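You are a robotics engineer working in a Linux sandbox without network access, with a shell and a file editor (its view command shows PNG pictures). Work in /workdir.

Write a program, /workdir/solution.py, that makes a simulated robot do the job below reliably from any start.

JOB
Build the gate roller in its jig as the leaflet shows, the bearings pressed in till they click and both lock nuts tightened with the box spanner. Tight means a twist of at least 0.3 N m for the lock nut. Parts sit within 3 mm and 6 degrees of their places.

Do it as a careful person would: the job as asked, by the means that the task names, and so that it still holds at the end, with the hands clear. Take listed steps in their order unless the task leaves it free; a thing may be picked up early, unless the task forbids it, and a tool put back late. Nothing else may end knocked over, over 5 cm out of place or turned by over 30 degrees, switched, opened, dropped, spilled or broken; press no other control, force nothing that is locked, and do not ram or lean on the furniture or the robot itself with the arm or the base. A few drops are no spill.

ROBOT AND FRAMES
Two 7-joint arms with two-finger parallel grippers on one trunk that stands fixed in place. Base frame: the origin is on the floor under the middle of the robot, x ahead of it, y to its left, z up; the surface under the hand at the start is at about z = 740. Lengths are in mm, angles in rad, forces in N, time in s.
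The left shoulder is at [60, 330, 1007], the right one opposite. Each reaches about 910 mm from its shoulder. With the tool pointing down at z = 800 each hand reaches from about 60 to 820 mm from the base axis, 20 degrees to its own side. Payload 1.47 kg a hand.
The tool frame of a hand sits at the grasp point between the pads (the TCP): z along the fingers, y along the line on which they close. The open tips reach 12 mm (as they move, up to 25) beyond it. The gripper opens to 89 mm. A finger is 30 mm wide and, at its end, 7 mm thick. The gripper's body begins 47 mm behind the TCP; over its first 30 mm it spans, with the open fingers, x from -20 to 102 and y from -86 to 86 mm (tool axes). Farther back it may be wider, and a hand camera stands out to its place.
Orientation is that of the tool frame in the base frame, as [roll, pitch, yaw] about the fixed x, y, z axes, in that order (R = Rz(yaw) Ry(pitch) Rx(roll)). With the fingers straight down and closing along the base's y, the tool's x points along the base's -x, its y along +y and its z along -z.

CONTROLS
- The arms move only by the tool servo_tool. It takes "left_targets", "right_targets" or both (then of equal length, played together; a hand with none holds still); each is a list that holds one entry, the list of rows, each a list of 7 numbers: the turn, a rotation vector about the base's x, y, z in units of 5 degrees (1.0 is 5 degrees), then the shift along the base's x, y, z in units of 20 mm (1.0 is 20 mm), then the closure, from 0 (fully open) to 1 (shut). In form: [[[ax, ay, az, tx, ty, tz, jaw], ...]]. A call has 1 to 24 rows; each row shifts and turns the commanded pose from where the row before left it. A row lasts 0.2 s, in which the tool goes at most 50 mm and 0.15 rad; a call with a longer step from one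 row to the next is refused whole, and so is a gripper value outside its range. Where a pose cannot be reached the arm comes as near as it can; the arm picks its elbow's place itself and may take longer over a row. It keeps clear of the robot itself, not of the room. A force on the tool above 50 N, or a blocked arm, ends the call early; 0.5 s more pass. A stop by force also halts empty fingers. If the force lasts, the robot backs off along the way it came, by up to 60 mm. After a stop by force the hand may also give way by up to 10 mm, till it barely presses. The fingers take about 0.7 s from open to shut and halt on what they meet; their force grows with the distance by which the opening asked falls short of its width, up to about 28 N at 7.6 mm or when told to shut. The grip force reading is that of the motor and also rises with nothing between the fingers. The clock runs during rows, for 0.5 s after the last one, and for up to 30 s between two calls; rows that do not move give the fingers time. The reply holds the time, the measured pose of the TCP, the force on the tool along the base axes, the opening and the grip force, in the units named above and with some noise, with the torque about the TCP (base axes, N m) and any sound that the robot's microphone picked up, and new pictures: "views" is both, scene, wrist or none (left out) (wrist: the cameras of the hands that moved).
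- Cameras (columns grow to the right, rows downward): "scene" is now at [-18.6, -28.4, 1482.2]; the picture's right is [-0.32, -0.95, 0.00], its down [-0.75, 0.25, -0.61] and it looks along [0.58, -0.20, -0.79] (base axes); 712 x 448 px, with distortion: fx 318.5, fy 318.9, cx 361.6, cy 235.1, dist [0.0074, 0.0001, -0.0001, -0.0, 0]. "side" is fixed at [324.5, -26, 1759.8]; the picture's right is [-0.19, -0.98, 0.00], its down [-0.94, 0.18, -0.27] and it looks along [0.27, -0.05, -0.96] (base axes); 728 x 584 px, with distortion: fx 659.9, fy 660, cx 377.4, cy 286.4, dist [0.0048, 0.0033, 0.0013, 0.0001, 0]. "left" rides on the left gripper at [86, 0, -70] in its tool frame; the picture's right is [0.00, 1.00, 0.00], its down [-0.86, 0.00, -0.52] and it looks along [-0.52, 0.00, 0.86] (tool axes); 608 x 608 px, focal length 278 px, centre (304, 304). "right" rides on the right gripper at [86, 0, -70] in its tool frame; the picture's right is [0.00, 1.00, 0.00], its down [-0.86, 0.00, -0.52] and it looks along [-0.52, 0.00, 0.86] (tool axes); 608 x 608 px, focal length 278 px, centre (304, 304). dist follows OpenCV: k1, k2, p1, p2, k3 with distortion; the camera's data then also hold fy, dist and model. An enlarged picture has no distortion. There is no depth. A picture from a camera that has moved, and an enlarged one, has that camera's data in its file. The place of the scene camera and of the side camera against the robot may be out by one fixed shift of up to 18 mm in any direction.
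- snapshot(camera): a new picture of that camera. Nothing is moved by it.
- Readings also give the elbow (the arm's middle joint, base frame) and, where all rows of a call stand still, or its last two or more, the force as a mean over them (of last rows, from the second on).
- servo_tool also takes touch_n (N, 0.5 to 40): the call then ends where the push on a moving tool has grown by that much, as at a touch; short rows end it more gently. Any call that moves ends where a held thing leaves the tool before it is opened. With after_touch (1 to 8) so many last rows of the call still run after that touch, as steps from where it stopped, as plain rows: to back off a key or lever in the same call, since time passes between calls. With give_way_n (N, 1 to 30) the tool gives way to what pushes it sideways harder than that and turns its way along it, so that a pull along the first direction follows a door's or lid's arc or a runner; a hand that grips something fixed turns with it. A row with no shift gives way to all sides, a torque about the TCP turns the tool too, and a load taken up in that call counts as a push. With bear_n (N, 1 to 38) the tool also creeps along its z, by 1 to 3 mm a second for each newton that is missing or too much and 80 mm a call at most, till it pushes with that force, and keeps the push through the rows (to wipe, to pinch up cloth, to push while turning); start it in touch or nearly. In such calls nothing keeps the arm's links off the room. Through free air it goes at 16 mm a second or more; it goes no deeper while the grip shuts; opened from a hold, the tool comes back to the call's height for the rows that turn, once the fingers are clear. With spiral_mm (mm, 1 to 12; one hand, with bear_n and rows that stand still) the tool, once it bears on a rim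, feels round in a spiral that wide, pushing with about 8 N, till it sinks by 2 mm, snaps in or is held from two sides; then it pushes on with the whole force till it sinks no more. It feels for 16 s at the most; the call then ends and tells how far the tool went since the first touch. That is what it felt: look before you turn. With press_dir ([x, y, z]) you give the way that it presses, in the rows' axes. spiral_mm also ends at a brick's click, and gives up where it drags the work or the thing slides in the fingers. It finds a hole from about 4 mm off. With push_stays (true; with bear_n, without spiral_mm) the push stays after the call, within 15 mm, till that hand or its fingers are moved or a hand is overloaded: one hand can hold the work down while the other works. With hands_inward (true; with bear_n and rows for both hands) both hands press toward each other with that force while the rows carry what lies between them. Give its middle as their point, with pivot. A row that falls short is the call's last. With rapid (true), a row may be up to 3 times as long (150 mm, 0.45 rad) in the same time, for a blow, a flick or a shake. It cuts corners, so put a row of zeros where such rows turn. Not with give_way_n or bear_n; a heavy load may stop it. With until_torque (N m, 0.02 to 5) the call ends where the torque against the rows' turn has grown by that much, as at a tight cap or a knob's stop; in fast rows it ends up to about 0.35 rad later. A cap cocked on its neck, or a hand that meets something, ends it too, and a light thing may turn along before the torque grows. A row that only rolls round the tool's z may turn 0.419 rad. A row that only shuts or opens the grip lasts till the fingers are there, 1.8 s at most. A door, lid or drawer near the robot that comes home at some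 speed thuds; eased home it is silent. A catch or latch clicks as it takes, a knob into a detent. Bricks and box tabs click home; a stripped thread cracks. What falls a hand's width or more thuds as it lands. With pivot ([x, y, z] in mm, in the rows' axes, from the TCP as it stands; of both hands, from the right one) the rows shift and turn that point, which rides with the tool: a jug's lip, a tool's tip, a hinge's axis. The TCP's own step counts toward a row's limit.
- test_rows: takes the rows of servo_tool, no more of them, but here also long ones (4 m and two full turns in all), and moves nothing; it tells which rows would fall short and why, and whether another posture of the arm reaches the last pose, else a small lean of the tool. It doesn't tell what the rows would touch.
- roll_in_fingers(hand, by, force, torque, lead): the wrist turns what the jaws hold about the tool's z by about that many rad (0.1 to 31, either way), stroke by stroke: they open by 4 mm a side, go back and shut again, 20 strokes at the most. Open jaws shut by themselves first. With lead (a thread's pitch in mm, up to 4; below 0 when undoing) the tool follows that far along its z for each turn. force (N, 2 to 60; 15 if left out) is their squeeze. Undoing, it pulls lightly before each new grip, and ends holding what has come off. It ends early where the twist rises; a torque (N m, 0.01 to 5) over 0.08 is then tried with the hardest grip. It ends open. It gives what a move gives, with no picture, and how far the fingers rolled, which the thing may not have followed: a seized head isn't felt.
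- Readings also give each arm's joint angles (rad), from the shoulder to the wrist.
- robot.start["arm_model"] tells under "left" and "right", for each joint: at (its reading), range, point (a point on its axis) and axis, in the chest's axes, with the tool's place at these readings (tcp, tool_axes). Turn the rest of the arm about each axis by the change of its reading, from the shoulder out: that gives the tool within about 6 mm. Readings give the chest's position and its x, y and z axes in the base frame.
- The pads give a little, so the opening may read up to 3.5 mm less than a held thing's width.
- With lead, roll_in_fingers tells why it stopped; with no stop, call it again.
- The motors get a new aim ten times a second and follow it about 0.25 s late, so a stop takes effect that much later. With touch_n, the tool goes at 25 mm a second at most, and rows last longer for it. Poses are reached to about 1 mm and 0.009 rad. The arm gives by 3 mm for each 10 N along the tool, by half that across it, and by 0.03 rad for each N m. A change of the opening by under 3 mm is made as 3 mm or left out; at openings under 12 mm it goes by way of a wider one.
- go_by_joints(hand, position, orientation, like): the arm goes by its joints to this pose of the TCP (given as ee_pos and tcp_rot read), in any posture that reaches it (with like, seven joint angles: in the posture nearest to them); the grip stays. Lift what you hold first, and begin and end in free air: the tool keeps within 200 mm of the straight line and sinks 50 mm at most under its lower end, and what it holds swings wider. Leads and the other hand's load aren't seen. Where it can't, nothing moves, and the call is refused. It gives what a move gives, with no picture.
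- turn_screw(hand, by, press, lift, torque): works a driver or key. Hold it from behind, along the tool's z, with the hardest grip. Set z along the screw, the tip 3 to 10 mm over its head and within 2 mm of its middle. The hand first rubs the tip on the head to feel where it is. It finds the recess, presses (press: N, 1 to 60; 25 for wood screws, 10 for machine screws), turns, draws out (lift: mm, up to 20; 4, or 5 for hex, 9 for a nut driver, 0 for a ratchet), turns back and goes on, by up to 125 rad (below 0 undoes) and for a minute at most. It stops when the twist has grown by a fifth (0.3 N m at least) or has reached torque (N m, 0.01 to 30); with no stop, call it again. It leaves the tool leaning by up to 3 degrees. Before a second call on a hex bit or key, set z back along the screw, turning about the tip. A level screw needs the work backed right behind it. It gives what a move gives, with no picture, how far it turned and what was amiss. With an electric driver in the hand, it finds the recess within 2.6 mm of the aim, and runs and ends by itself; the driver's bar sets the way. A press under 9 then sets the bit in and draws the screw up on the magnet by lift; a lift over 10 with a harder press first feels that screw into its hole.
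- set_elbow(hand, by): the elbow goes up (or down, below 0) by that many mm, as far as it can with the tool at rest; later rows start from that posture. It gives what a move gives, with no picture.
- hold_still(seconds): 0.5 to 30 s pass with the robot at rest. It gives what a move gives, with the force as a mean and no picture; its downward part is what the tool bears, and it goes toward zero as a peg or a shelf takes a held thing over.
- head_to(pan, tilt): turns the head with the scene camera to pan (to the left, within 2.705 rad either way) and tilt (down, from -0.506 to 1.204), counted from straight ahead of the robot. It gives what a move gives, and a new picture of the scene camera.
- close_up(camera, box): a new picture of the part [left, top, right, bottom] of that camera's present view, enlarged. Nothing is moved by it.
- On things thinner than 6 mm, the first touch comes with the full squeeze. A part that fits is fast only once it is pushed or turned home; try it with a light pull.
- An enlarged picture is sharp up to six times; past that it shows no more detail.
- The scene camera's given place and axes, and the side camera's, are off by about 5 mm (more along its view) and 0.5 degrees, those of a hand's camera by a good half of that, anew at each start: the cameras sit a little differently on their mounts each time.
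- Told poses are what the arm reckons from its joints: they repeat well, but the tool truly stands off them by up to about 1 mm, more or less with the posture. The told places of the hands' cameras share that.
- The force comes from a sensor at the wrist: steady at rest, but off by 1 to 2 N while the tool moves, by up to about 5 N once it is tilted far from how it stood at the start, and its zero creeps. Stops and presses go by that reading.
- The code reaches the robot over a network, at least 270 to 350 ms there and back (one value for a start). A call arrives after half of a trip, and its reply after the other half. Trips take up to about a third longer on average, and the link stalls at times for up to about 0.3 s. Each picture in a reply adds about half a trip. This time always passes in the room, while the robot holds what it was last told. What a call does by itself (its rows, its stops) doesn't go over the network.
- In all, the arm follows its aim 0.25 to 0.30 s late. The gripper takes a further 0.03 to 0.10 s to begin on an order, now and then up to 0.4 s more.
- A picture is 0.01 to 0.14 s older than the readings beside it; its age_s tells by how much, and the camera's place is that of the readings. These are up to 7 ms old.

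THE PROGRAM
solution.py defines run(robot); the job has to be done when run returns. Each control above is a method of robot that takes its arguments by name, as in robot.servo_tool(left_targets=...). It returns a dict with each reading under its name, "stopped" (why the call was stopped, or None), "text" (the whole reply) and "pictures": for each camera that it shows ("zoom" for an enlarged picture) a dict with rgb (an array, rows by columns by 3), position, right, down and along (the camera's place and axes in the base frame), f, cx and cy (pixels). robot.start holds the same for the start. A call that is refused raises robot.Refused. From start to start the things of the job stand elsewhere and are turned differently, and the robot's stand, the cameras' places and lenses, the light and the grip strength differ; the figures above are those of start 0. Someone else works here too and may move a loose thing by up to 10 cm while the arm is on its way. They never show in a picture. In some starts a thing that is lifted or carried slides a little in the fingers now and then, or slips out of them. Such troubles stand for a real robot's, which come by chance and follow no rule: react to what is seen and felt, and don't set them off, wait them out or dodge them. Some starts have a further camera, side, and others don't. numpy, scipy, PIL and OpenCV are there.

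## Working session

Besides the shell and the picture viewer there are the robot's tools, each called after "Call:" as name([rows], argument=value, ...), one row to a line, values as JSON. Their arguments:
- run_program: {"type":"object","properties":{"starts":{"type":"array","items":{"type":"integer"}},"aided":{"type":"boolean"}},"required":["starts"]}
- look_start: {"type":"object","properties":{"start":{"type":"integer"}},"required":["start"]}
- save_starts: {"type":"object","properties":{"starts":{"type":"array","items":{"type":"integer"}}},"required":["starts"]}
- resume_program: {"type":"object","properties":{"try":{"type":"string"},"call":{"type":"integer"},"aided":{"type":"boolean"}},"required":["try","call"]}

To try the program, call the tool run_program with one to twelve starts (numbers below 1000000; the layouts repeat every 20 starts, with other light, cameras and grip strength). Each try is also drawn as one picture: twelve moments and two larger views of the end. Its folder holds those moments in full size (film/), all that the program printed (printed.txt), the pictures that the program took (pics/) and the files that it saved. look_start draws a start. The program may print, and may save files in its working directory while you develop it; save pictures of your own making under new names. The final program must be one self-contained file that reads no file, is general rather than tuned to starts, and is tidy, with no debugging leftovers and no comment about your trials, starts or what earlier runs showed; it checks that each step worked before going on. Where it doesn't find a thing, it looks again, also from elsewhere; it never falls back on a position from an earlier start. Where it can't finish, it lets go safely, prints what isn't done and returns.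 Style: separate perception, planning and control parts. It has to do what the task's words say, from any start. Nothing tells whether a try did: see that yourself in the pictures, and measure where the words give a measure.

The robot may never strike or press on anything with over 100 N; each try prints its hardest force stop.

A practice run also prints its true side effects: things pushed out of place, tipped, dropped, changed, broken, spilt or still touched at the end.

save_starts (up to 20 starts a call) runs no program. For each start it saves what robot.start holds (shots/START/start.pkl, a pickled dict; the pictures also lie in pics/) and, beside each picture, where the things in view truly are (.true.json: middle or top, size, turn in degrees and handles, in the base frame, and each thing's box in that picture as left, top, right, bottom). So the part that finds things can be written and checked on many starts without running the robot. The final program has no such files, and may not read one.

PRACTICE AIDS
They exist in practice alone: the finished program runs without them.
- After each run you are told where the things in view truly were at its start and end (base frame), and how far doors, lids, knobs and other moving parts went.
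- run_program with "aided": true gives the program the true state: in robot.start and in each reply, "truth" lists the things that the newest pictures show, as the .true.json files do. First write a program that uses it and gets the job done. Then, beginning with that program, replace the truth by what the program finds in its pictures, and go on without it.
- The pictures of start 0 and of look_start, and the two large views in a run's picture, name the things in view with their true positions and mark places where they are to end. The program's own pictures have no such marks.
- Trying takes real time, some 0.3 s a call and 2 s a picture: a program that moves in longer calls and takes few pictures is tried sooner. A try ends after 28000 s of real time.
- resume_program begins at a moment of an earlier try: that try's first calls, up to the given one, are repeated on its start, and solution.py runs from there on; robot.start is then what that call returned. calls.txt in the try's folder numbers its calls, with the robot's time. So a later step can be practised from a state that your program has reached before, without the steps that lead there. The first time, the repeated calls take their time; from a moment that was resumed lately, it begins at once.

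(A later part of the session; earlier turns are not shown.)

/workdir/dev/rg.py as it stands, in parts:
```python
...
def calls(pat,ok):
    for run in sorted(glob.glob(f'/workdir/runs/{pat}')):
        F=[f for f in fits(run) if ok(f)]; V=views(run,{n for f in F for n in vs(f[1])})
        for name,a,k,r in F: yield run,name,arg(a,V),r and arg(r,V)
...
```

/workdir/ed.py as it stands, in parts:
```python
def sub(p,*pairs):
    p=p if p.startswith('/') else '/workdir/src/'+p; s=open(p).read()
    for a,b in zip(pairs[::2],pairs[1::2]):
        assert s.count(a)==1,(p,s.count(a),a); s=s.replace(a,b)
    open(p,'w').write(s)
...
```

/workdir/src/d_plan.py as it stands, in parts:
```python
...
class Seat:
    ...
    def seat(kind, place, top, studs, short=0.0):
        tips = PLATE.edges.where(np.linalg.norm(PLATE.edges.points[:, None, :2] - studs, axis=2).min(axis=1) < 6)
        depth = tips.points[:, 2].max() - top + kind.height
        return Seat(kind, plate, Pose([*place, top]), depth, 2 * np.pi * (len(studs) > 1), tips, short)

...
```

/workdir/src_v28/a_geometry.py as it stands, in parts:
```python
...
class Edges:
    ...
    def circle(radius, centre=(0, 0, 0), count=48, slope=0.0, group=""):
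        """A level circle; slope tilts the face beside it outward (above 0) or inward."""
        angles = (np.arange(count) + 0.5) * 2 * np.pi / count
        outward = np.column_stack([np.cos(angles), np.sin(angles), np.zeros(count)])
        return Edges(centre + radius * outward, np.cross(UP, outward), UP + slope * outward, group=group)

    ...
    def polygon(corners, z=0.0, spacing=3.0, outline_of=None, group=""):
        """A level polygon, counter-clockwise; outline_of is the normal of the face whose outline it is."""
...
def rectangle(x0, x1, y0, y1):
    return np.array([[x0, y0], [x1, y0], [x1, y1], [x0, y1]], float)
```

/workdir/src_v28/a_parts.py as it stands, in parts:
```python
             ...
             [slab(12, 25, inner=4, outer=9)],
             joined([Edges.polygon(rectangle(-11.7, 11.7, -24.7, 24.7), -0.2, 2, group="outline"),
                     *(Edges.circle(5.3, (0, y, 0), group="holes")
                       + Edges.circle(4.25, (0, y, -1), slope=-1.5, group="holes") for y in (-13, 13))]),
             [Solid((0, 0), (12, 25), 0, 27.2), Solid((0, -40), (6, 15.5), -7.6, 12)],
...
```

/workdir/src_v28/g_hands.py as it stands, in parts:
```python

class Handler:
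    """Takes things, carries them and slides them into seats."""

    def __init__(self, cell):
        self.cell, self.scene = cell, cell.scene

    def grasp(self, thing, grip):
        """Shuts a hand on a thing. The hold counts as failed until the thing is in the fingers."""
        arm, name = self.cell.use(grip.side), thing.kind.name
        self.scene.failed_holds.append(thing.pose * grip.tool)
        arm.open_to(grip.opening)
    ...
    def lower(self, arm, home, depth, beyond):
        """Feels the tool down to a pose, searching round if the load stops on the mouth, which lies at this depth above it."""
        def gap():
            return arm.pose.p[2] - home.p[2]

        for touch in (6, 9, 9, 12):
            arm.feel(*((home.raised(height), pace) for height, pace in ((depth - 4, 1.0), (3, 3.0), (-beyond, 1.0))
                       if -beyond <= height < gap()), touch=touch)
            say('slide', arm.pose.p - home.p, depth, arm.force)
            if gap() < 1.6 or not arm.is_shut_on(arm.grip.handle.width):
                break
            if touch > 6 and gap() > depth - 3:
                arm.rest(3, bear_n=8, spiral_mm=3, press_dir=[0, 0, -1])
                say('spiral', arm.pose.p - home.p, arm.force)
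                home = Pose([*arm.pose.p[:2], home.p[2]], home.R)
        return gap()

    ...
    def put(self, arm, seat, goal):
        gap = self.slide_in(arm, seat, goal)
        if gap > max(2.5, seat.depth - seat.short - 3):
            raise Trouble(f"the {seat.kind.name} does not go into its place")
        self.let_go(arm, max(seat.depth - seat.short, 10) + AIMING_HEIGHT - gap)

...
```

```bash
cd /workdir && cat > /tmp/e.py <<'EOF'
import sys; sys.path.insert(0,'/workdir')
from ed import *
sub('a_parts.py','Edges.polygon(rectangle(-11.7, 11.7, -24.7, 24.7), -0.2, 2, group="outline")','Edges.polygon(rectangle(-11.1, 11.1, -25, 24.1), 0, 2, group="outline")',
 'Edges.circle(5.3, (0, y, 0), group="holes")','Edges.circle(5.2, (0, y, 0), group="holes")','Edges.circle(4.25, (0, y, -1)','Edges.circle(4.2, (0, y, -1)')
sub('g_hands.py','for touch in (6, 9, 9, 12):','for touch, spiral in ((6, 0), (9, 3), (9, 5), (12, 5)):','if touch > 6 and gap() > depth - 3:','if spiral and gap() > depth - MOUTH_DEPTH:','spiral_mm=3,','spiral_mm=spiral,',
 'seat.depth - seat.short - 3):','seat.depth - seat.short - MOUTH_DEPTH):','\n\nclass Handler:','\n\nMOUTH_DEPTH = 5.0\n\n\nclass Handler:')
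EOF
python3 /tmp/e.py; cd dev; python3 rg.py '02[89]_*' block; cd ..; python3 - <<'EOF'
import glob,re,numpy as np,collections
S=collections.defaultdict(list)
for f in sorted(glob.glob('runs/02[89]_*/log.txt')):
    L=open(f).read().split('\n')
    for i,l in enumerate(L):
        if 'in hand' in l:
            x=[float(a) for a in re.findall(r'-?\d+\.\d*',l.split('in hand')[1])]
            S[round(x[-1])].append([x[0],*x[4:10]])
            if abs(x[6])>1.2 or abs(x[4])>2: print(f[5:17],l,'|',[m.split('] ',1)[1][:34] for m in L[i+1:i+9] if 'slide' in m or 'spiral' in m])
np.set_printoptions(precision=2,suppress=True,linewidth=200)
for k,v in sorted(S.items()): v=np.array(v); print(k,len(v),v[:,0].min(),np.median(v,0),v.std(0))
EOF
grep -c "] spiral" runs/02[89]_*/log.txt
```

```text
('measure', 'stem block') 38 old [0.79 0.91] new [0.81 0.84 0.9 ] moved [0.28 0.93]
('realign', 'stem block') 26 old [0.36 0.67] new [0.37 0.61 0.74] moved [0.05 0.53]
('follow', 'stem block') 23 old [0.6  0.67] new [0.69 0.76 0.8 ] moved [0.56 5.39]
('search_pose', 'stem block') 2 old [0.45 0.49] new [0.44 0.45 0.47] moved [0.91 1.54]
028_start210 [c112 v33] in hand 0.91 [ 0.16 -0.06 21.19] [-0.11  0.07  3.2 ] [0.01 0.   0.  ] 21.2 | ['slide [0.06 0.53 0.48] 44.0 [-1.  ']
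028_start223 [c362 v82] in hand 0.65 [-0.65  0.18 20.24] [-3.67  0.11  3.87] [ 0.02 -0.03 -0.  ] 23.9 | ['slide [ 0.45 -0.62 18.98] 22.2 [-0', 'slide [-0.05 -0.12 18.98] 22.2 [ 0', 'slide [-0.15  0.28 19.08] 22.2 [-0', 'slide [ 0.15  0.48 19.08] 22.2 [-0']
028_start224 [c208 v54] in hand 0.81 [ 0.15 -0.08 21.3 ] [-0.15 -0.6   1.48] [0.   0.01 0.  ] 28.8 | ['slide [ 0.61 -0.7  -1.55] 28.8 [3.']
028_start224 [c484 v108] in hand 0.65 [-0.22  0.13 10.72] [ 0.24 -0.05  2.5 ] [-0.07  0.02 -0.01] 17.6 | ['slide [ 0.18  0.15 -0.05] 12.0 [ 0', 'slide [0.01 0.19 0.04] 12.0 [ 0.5 ']
028_start224 [c537 v114] in hand 0.62 [ 0.48  0.15 12.35] [0.62 0.02 1.56] [-0.09  0.01  0.  ] 17.6 | ['slide [-0.57 -0.09  0.31] 12.0 [ 0', 'slide [ 0.17 -0.71  0.11] 12.0 [ 0']
028_start224 [c571 v118] in hand 0.68 [ 2.69  0.17 15.64] [2.17 0.03 3.29] [-0.02 -0.03 -0.  ] 17.6 | ['slide [0.46 0.37 0.37] 12.0 [ 0.2 ']
028_start225 [c299 v68] in hand 0.64 [ 0.14  0.04 21.5 ] [-3.22  0.58  3.56] [ 0.02 -0.03 -0.01] 24.1 | ['slide [ 0.43 -0.22 19.09] 22.2 [-0', 'slide [ 0.43 -0.12 19.09] 22.2 [-0', 'slide [-0.07 -0.02 19.09] 22.2 [-0', 'slide [ 0.13 -0.02 19.09] 22.2 [-0']
028_start225 [c335 v74] in hand 0.66 [-0.96  0.1  21.42] [-3.81  0.12  4.11] [ 0.02 -0.03  0.  ] 24.1 | ['slide [-0.   -0.17 18.85] 22.2 [ 0', 'slide [ 0.4  -0.47 18.85] 22.2 [-0', 'slide [-0.2   0.83 18.95] 22.2 [-0', 'slide [-0.3  -0.37 18.85] 22.2 [ 0']
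028_start225 [c358 v78] in hand 0.66 [-0.21  0.14 20.74] [-3.54  0.17  3.5 ] [ 0.05 -0.04  0.  ] 24.1 | ['slide [ 0.13  0.12 19.07] 22.2 [ 0', 'slide [-0.67 -0.28 18.87] 22.2 [-0', 'slide [ 0.93 -0.28 19.17] 22.2 [-0', 'slide [-0.27  0.02 18.97] 22.2 [-0']
028_start225 [c437 v96] in hand 0.67 [-0.27  0.07 20.4 ] [-2.79 -0.2   3.15] [ 0.02 -0.03  0.  ] 24.1 | ['slide [-0.44 -0.31 18.79] 22.2 [ 0', 'slide [-0.34 -0.31 18.69] 22.2 [-0', 'slide [ 1.16  0.59 18.89] 22.2 [-0', 'slide [-0.54  0.09 18.59] 22.2 [-0']
028_start225 [c458 v100] in hand 0.67 [-1.18  0.04 21.46] [-3.63 -0.49  4.07] [ 0.02 -0.04  0.  ] 24.1 | ['slide [ 0.45 -0.13 18.69] 22.2 [-0', 'slide [ 0.15  0.17 18.59] 22.2 [-0', 'slide [-0.05 -0.13 18.59] 22.2 [-0', 'slide [ 0.25 -0.23 18.59] 22.2 [-0']
028_start225 [c480 v104] in hand 0.66 [-1.    0.1  21.79] [-3.27  0.03  4.03] [ 0.03 -0.03 -0.  ] 24.1 | ['slide [ 0.6   0.08 18.77] 22.2 [-0', 'slide [ 0.4  -0.12 18.57] 22.2 [-0', 'slide [-0.3  -0.52 18.77] 22.2 [-0', 'slide [-0.    0.08 18.67] 22.2 [-0']
028_start225 [c505 v108] in hand 0.67 [-0.79  0.07 21.36] [-3.33 -0.09  3.95] [ 0.03 -0.03  0.  ] 24.1 | ['slide [-0.02  0.29 18.71] 22.2 [-0', 'slide [-0.32 -0.81 18.71] 22.2 [-0', 'slide [ 0.18 -0.01 18.91] 22.2 [-0', 'slide [-0.12 -0.51 19.01] 22.2 [-0']
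028_start225 [c529 v112] in hand 0.66 [-0.49  0.01 21.04] [-3.65 -0.02  3.8 ] [-0.01 -0.03 -0.  ] 24.1 | ['slide [ 0.32 -0.14 18.73] 22.2 [-0', 'slide [-0.38 -0.34 18.43] 22.2 [-0', 'slide [ 0.72  0.16 18.83] 22.2 [-0', 'slide [-0.38  0.06 18.53] 22.2 [-0']
028_start225 [c549 v116] in hand 0.67 [-0.23  0.09 20.78] [-3.44 -0.25  3.84] [ 0.03 -0.03 -0.  ] 24.1 | ['slide [ 0.66  0.14 18.8 ] 22.2 [-0', 'slide [ 0.26 -0.06 18.7 ] 22.2 [-0', 'slide [-0.34  0.04 18.8 ] 22.2 [-0', 'slide [ 0.26 -0.06 19.2 ] 22.2 [-0']
028_start226 [c179 v48] in hand 0.83 [-11.64  -0.09  22.82] [-1.56  0.06  3.06] [ 0.   -0.04  0.  ] 28.8 | ['slide [ 0.3   0.53 -1.79] 28.8 [-0']
028_start226 [c340 v74] in hand 0.61 [-0.33 -0.26 21.64] [-0.67 -0.09  4.24] [-0.02 -0.01  0.01] 58.0 | ['slide [ 0.68  0.45 -0.49] 17.0 [ 0']
028_start226 [c481 v104] in hand 0.69 [ 0.62  0.01 11.04] [ 0.03 -0.15  2.18] [-0.01  0.01  0.  ] 17.6 | ['slide [0.61 0.18 0.07] 12.0 [ 0.7 ', 'slide [0.17 0.16 0.56] 12.0 [ 0.5 ']
028_start226 [c501 v106] in hand 0.69 [ 0.67  0.02 16.77] [0.06 0.   5.73] [ 0.05  0.01 -0.  ] 17.6 | ['slide [0.17 0.16 0.56] 12.0 [ 0.5 ']
028_start227 [c175 v48] in hand 0.87 [-0.48 -0.14 18.22] [-0.06  0.21 -1.31] [-0. -0. -0.] 29.1 | ['slide [0.28 0.53 0.91] 28.8 [-0.7 ']
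028_start227 [c216 v53] in hand 0.83 [-4.8  -0.1  18.26] [-0.26 -1.01 -1.4 ] [0.01 0.   0.  ] 30.1 | ['slide [0.01 0.06 1.96] 28.8 [ 0.1 ', 'slide [0.41 0.26 1.06] 28.8 [-2.4 ']
028_start227 [c361 v81] in hand 0.8 [ 0.84 -0.15 14.98] [ 0.52 -0.74 -1.46] [-0.  0.  0.] 16.8 | ['slide [-0.39  0.75  0.75] 2.2 [0. ']
029_start230 [c678 v149] in hand 0.6 [0.44 0.19 8.71] [-1.96 -0.06  1.33] [0.09 0.02 0.01] 17.5 | ['slide [-0.68  0.39  1.94] 12.0 [ 0', 'slide [-0.38  0.29  1.94] 12.0 [-1', 'slide [1.02 0.89 1.64] 12.0 [-3.6 ', 'slide [1.32 0.99 1.44] 12.0 [-3.4 ']
029_start270 [c663 v135] in hand 0.65 [-0.06  0.07  7.65] [-2.17 -0.03  0.18] [ 0.01  0.03 -0.  ] 17.5 | ['slide [-0.21  0.24  1.22] 12.0 [-0']
8 15 0.67 [ 0.76 -0.27  0.08  0.09  0.    0.    0.  ] [0.04 0.34 0.3  0.34 0.   0.   0.  ]
17 28 0.78 [ 0.85  0.15 -0.12 -0.3  -0.01  0.    0.  ] [0.03 0.55 0.4  0.37 0.   0.   0.  ]
18 94 0.56 [0.65 0.04 0.   0.   0.   0.01 0.  ] [0.04 0.62 0.18 0.83 0.02 0.01 0.  ]
20 13 0.79 [ 0.87 -0.18 -0.18 -0.02  0.    0.    0.  ] [0.03 0.34 0.53 0.2  0.   0.   0.  ]
21 12 0.85 [ 0.91 -0.06 -0.09  0.07  0.    0.    0.  ] [0.02 0.37 0.42 0.91 0.   0.   0.  ]
22 33 0.84 [ 0.87  0.21 -0.1  -0.25  0.    0.    0.  ] [0.02 0.59 0.43 0.35 0.   0.   0.  ]
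24 22 0.6 [ 0.67 -0.12  0.08  0.07  0.    0.    0.  ] [0.05 1.81 0.33 2.02 0.01 0.02 0.  ]
29 18 0.81 [ 0.89  0.04  0.1  -0.07  0.    0.    0.  ] [0.03 0.59 0.39 0.9  0.   0.01 0.  ]
30 10 0.83 [ 0.88 -0.43  0.01 -0.17  0.    0.    0.  ] [0.02 0.58 0.44 0.42 0.   0.   0.  ]
51 1 0.68 [ 0.68  0.17 -0.09  0.01  0.    0.01  0.  ] [0. 0. 0. 0. 0. 0. 0.]
54 11 0.74 [ 0.79 -0.33 -0.08 -0.11  0.    0.    0.  ] [0.05 0.41 0.34 0.43 0.   0.01 0.  ]
55 8 0.75 [ 0.81 -0.49 -0.15 -0.03 -0.01  0.    0.  ] [0.04 0.34 0.4  0.2  0.   0.   0.  ]
56 11 0.77 [ 0.82 -0.08 -0.04 -0.1   0.    0.    0.  ] [0.03 0.42 0.29 0.23 0.01 0.01 0.  ]
58 14 0.56 [ 0.62 -0.21 -0.15  0.22  0.   -0.01  0.  ] [0.03 0.32 0.31 1.07 0.01 0.   0.  ]
runs/028_start210/log.txt:0
runs/028_start216/log.txt:2
runs/028_start217/log.txt:0
runs/028_start218/log.txt:0
runs/028_start219/log.txt:0
runs/028_start222/log.txt:0
runs/028_start223/log.txt:1
runs/028_start224/log.txt:0
runs/028_start225/log.txt:2
runs/028_start226/log.txt:1
runs/028_start227/log.txt:0
runs/028_start228/log.txt:2
runs/029_start230/log.txt:0
runs/029_start250/log.txt:0
runs/029_start270/log.txt:0
```

```bash
cd /workdir && cat src/e_control.py src/f_cell.py
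```

```text
# =============================================================================
# Control
# =============================================================================

PARKED = {side: Pose([430, sign * 420, 1000], tool_axes(0)) for side, sign in SIGNS.items()}
ELBOW_UP = [0, -0.3, 0, 2.2, 0, 1.2, 0]


class Trouble(Exception):
    """A step did not work."""


class GivenUp(Exception):
    """A step is not worth another attempt."""


class Arm:
    """One arm with its gripper and camera; load is the thing that it holds by its grip, posed in the tool frame."""

    def __init__(self, robot, side, sounds):
        self.robot, self.side, self.sounds = robot, side, sounds
        self.reading = robot.start
        self.jaw = 0.0
        self.optics = Optics()
        self.grip = self.load = None

    # ----- readings

    def _read(self, name):
        return np.array(self.reading[f"{self.side}_{name}"], float)

    @property
    def pose(self):
        return Pose(self._read("ee_pos"), Rotation.from_euler("xyz", self._read("tcp_rot")).as_matrix())

    @property
    def wrist(self):
        """The wrist's turn, counted on past half a turn where the last joint has gone that far."""
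        joint = SIGNS[self.side] * self._read("joint angles")[6]
        return joint + wrap(wrist_turn(self.side, self.pose) - joint)

    @property
    def opening(self):
        return float(self._read("width"))

    @property
    def force(self):
        return self._read("wrist_force")

    @property
    def torque(self):
        return self._read("wrist_torque")

    @property
    def held(self):
        return Thing(self.load.kind, self.pose * self.load.pose)

    @property
    def is_parked(self):
        return self.pose.is_near(PARKED[self.side], 30, 0.3)

    @property
    def is_contorted(self):
        """Whether the elbow or the wrist has wandered from the posture that the planning counts on."""
        joints = self._read("joint angles")
        return abs(joints[2]) > 0.9 or abs(joints[4]) > 2.0

    def is_shut_on(self, width):
        return -4.0 < self.opening - width < 2.0

    # ----- pictures

    def view(self):
        return View(self.robot.snapshot(camera=self.side)["pictures"][self.side], self.optics, self.opening)

    def close_up(self, points, margin):
        """An enlarged picture of some points and of a margin, in mm, round them."""
        camera = self.pose * HAND_CAMERA * self.optics.mount
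        local = camera.inverse()(np.atleast_2d(points))
        local = (local[:, None] + margin * np.vstack([np.eye(3), -np.eye(3)])).reshape(-1, 3)
        pixels = local[:, :2] / np.maximum(local[:, 2:], 1.0) * HAND_FOCAL + HAND_SIZE / 2
        low, high = pixels.min(axis=0), pixels.max(axis=0)
        half = int(np.clip(max(high - low) / 2, 46, HAND_SIZE / 2 - 1))
        u, v = np.clip((low + high) / 2, half, HAND_SIZE - half).astype(int).tolist()
        reply = self.robot.close_up(camera=self.side, box=[u - half, v - half, u + half, v + half])
        return View(reply["pictures"]["zoom"], self.optics, self.opening)

    # ----- moves

    def call(self, control, **arguments):
        self.reading = getattr(self.robot, control)(**arguments)
        if self.reading.get("heard"):
            self.sounds.append(str(self.reading["heard"]))
        return self.reading["stopped"]

    def unfold(self):
        """Goes by the joints to the parking place, into the posture from which all other moves start."""
        self.call("go_by_joints", hand=self.side, position=PARKED[self.side].p.tolist(), orientation=[np.pi, 0, 0], like=ELBOW_UP)

    def lift_elbow(self):
        self.call("set_elbow", hand=self.side, by=300)

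    def send(self, steps, **options):
        """Plays (turn, shift) steps; gives why they were stopped, or None."""
        rows = [[*map(float, np.degrees(spin) / 5), *map(float, np.asarray(shift) / 20), self.jaw] for spin, shift in steps]
        for first in range(0, len(rows), 24):
            stopped = self.call("servo_tool", **{f"{self.side}_targets": [rows[first:first + 24]]}, **options)
            if stopped:
                return stopped
        return None

    def rest(self, rows=1, **options):
        return self.send([(np.zeros(3), np.zeros(3))] * rows, **options)

    def steps(self, legs):
        """Steps from where the tool is along straight legs, each a pose and the longest step toward it."""
        poses = [self.pose]
        for goal, pace in legs:
            poses += between(poses[-1], goal, pace)
        return [(turn_between(here.R, there.R), there.p - here.p) for here, there in zip(poses, poses[1:])]

    def move(self, *poses, pace=40.0):
        """Goes through poses in free air and checks that the last is reached."""
        unloaded = self.force
        for _ in range(3):
            stopped = self.send(self.steps((pose, pace) for pose in poses))
            if stopped:
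                raise Trouble(f"the {self.side} arm was stopped: {stopped}")
            poses = poses[-1:]
            if self.pose.is_near(poses[0], 3.0, 0.03):
                return
            if np.linalg.norm(self.force - unloaded) > 8:
                raise Trouble(f"the {self.side} hand has met something")
        raise Trouble(f"the {self.side} arm does not reach {np.round(poses[0].p)}")

    def feel(self, *legs, touch):
        """Goes along legs till the tool touches something; tells whether it did."""
        return self.send(self.steps(legs), touch_n=touch) is not None

    def nudge(self, shift=(0, 0, 0), spin=0.0, rows=1, **options):
        """Shifts the arm's aim and turns it about the vertical, whether or not the tool can follow."""
        return self.send([(UP * spin / rows, np.divide(shift, rows))] * rows + [(np.zeros(3), np.zeros(3))], **options)

    def settle(self, pose, within=0.35):
        """Works off the last error. Tiny steps do not move the arm, so each goes by way of a hop."""
        for _ in range(4):
            if self.pose.is_near(pose, 1.5, 0.007) and flat_distance(self.pose.p, pose.p) <= within:
                return
            self.move(pose.raised(3), pose, pose, pace=6.0)

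    def open_to(self, opening):
        """Sets the fingers. They do not follow a small change, so that goes by way of a wider opening."""
        if opening > 0 and 0.8 < abs(opening - self.opening) < 3.5:
            self.open_to(opening + 8)
        self.jaw = float(np.clip(1 - opening / FULL_OPENING, 0, 1))
        return self.rest()


# The left hand's survey of the bench as x, y, z, yaw and lean; the right hand's is its mirror image.
SURVEY = ((470, 420, 950, 0, 0), (690, 400, 950, 0, 0.45), (690, 110, 950, 0, 0.45), (600, 230, 930, 0, 0),
          (500, 120, 930, -2.3, 0), (500, 120, 930, -0.2, 0), (500, 120, 930, 1.8, 0))
# Each further survey looks from a little elsewhere.
SURVEY_SHIFTS = ((0, 0, 0), (-45, 50, 0), (-30, -55, 25))
# Where the camera stands for a closer look: how far back toward the shoulder, and how far to the side.
ONE_SIDE, TWO_SIDES = ((0, 0),), ((0, -50), (0, 50))
THREE_SIDES, FOUR_SIDES = ((0, -65), (-75, 0), (0, 65)), ((0, -90), (60, 0), (0, 90), (-90, 0))


class Cell:
    """Both arms and the scene; one arm works at a time."""

    def __init__(self, robot):
        self.sounds = []
        self.arms = {side: Arm(robot, side, self.sounds) for side in SIGNS}
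        self.scene = Scene()

    def unfold(self):
        for side in ("right", "left"):
            self.arms[side].unfold()

    def has_heard_click(self):
        return any("snap" in sound or "click" in sound for sound in self.sounds)

    def holder(self):
        return next((arm for arm in self.arms.values() if arm.load is not None), None)

    def travel(self, arm, goal):
        if arm.is_contorted:
            arm.lift_elbow()
        way = route(self.scene, arm.side, arm.pose, arm.wrist, goal, arm.opening, arm.load)
        arm.move(*way, *between(way[-1], goal, 12.0))

    def park(self, arm):
        if not arm.is_parked:
            self.travel(arm, PARKED[arm.side])
        if arm.is_contorted:
            arm.unfold()

    def use(self, side):
        """An arm in good posture, with the other one parked out of its way."""
        for arm in self.arms.values():
            if arm.side != side or arm.is_contorted:
                self.park(arm)
        return self.arms.get(side)


class Lookout:
    """Carries the cameras to where they can see, and keeps the scene up to date."""

    def __init__(self, cell):
        self.cell, self.scene = cell, cell.scene
        self.shifts = {side: itertools.cycle(SURVEY_SHIFTS) for side in SIGNS}

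    @property
    def leaflet(self):
        return self.scene.fixtures.get(LEAFLET)

    def sweep(self, side):
        arm, shift, views = self.cell.use(side), next(self.shifts[side]), []
        for x, y, z, yaw, lean in SURVEY:
            self.cell.travel(arm, Pose([x, y * SIGNS[side], z], tool_axes(yaw * SIGNS[side], lean)).shifted(shift))
            views.append(arm.view())
        return views

    def survey(self):
        """Calibrates the hand cameras and finds all that is on the bench; gives the jig."""
        views = []
        for side, arm in self.cell.arms.items():
            own = self.sweep(side)
            arm.optics.wood = wood_colour(own)
            arm.optics.mount, mismatch = calibrate_mount(own)
            say(side, HAND_CAMERA.R @ arm.optics.mount.p, mismatch)
            if mismatch > 1.0:
                raise Trouble(f"the pictures of the {side} camera do not fit together")
            views += own
        fixtures = self.scene.fixtures = find_fixtures(views)
        for kind in (JIG, SPANNER_STAND):
            if kind not in fixtures:
                raise Trouble(f"no {kind.name} is to be found")
        self.scene.loose = find_parts(views, list(fixtures.values()), self.leaflet)
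        for t in self.scene.things(): say(t)
        close_ups = self.look_at(fixtures[JIG].pose.p, 215, JIG.radius, TWO_SIDES)
        fixtures[JIG] = fit_board(JIG, close_ups or views, fixtures[JIG].pose)
        say(fixtures[JIG])
        return fixtures[JIG]

    def look_at(self, point, height, radius, offsets):
        """Close-ups of a point, each from some way back and to the side."""
        arm, views = self.cell.use(nearest_side(point)), []
        for offset in offsets:
            pose = look_pose(self.scene, arm.side, point, height, radius, offset)
            if pose is not None:
                self.cell.travel(arm, pose)
                views.append(arm.close_up(point, radius))
        return views

    def look_from_above(self, guess):
        kinds, near = (PLATE, COVER) if guess.kind in (PLATE, COVER) else (guess.kind,), guess.pose.p
        views = self.look_at(near, 200 if PLATE in kinds else 165, min(guess.kind.radius, 75) + 16,
                             TWO_SIDES if guess.kind in (PLATE, COVER, NUT, SPANNER) else ONE_SIDE)
        return max(filter(None, (measure(kind, views, near, self.leaflet) for kind in kinds)), key=lambda t: t.score, default=None)

    def look_all_round(self, kind, near):
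        views = self.look_at(near, 160 + kind.extent, search_range(kind) + kind.extent + 4, THREE_SIDES)
        return search_pose(kind, views, near) if len(views) > 1 else None

    def admit(self, thing):
        """Enters a freshly measured thing into the scene, unless it is a part that is built in already."""
        if thing is None or any(other.kind is thing.kind and other.pose.is_near(thing.pose, 7, np.pi) for other in self.scene.built):
            return None
        self.scene.loose = [thing, *(other for other in self.scene.loose
                                     if other.kind is not thing.kind or flat_distance(other.pose.p, thing.pose.p) > 10)]
        return thing

    def inspect(self, guess):
        """Takes a close look at a loose thing. What it shows takes the guess's place in the scene."""
        if guess not in self.scene.loose:
            return None
        is_plate = guess.kind in (PLATE, COVER)
        thing = self.look_from_above(guess) if guess.is_upright or is_plate else guess
        if thing is not None and not is_plate and (thing.score < GOOD_SCORE or not thing.is_upright):
            thing = self.look_all_round(thing.kind, thing.pose(thing.kind.middle))
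        say('inspect', guess, thing)
        self.scene.loose.remove(guess)
        return self.admit(thing)

    def search(self, kind, views, middle, half, last_seen):
        """Goes through what wide views show that may be a part of a kind: upright things, then spots of its colours."""
        known = self.scene.things()
        new = find_parts(views, known, self.leaflet, middle, half)
        say('new', new)
        self.scene.loose += new
        for thing in map(self.inspect, [guess for guess in new if guess.kind.marks is kind.marks]):
            if thing is not None and thing.kind is kind:
                return thing
        likely = [guess for guess in new if guess.score > 0.75 and guess in self.scene.loose]
        spots = [spot for spot in find_spots(kind, views, self.scene.fixtures, middle, half) if not accounts_for(known, kind, spot)]
        spots.sort(key=lambda spot: (accounts_for(likely, kind, spot), flat_distance(spot, last_seen)))
        say('spots', spots)
        for spot in spots[:len(views)]:
            thing = self.admit(self.look_all_round(kind, spot))
            if thing is not None:
                self.scene.loose = [other for other in self.scene.loose if other not in new or thing.distance(other.pose.p) > 15]
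                return thing
        return None

    def search_round(self, kind, last_seen):
        views = self.look_at(np.array([*last_seen[:2], BENCH_Z]), 260, 200, FOUR_SIDES)
        return self.search(kind, views, last_seen[:2], (190, 190), last_seen)

    def search_everywhere(self, kind, last_seen):
        views = [view for side in SIGNS for view in self.sweep(side)]
        self.scene.loose = []
        return self.search(kind, views, BENCH_MIDDLE, BENCH_HALF, last_seen)

    def locate(self, kind):
        """A loose part of a kind, freshly measured: where it was, else round about there, else anywhere."""
        last_seen = self.scene.fixtures[JIG].pose.p
        for guess in sorted((thing for thing in self.scene.loose if thing.kind.marks is kind.marks), key=lambda t: t.kind is not kind):
            last_seen = guess.pose.p
            thing = self.inspect(guess) or self.search_round(kind, last_seen)
            if thing is None:
                break
            if thing.kind is kind:
                return thing
        thing = self.search_everywhere(kind, last_seen)
        if thing is None:
            raise Trouble(f"no {kind.name} is to be found")
        return thing
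```

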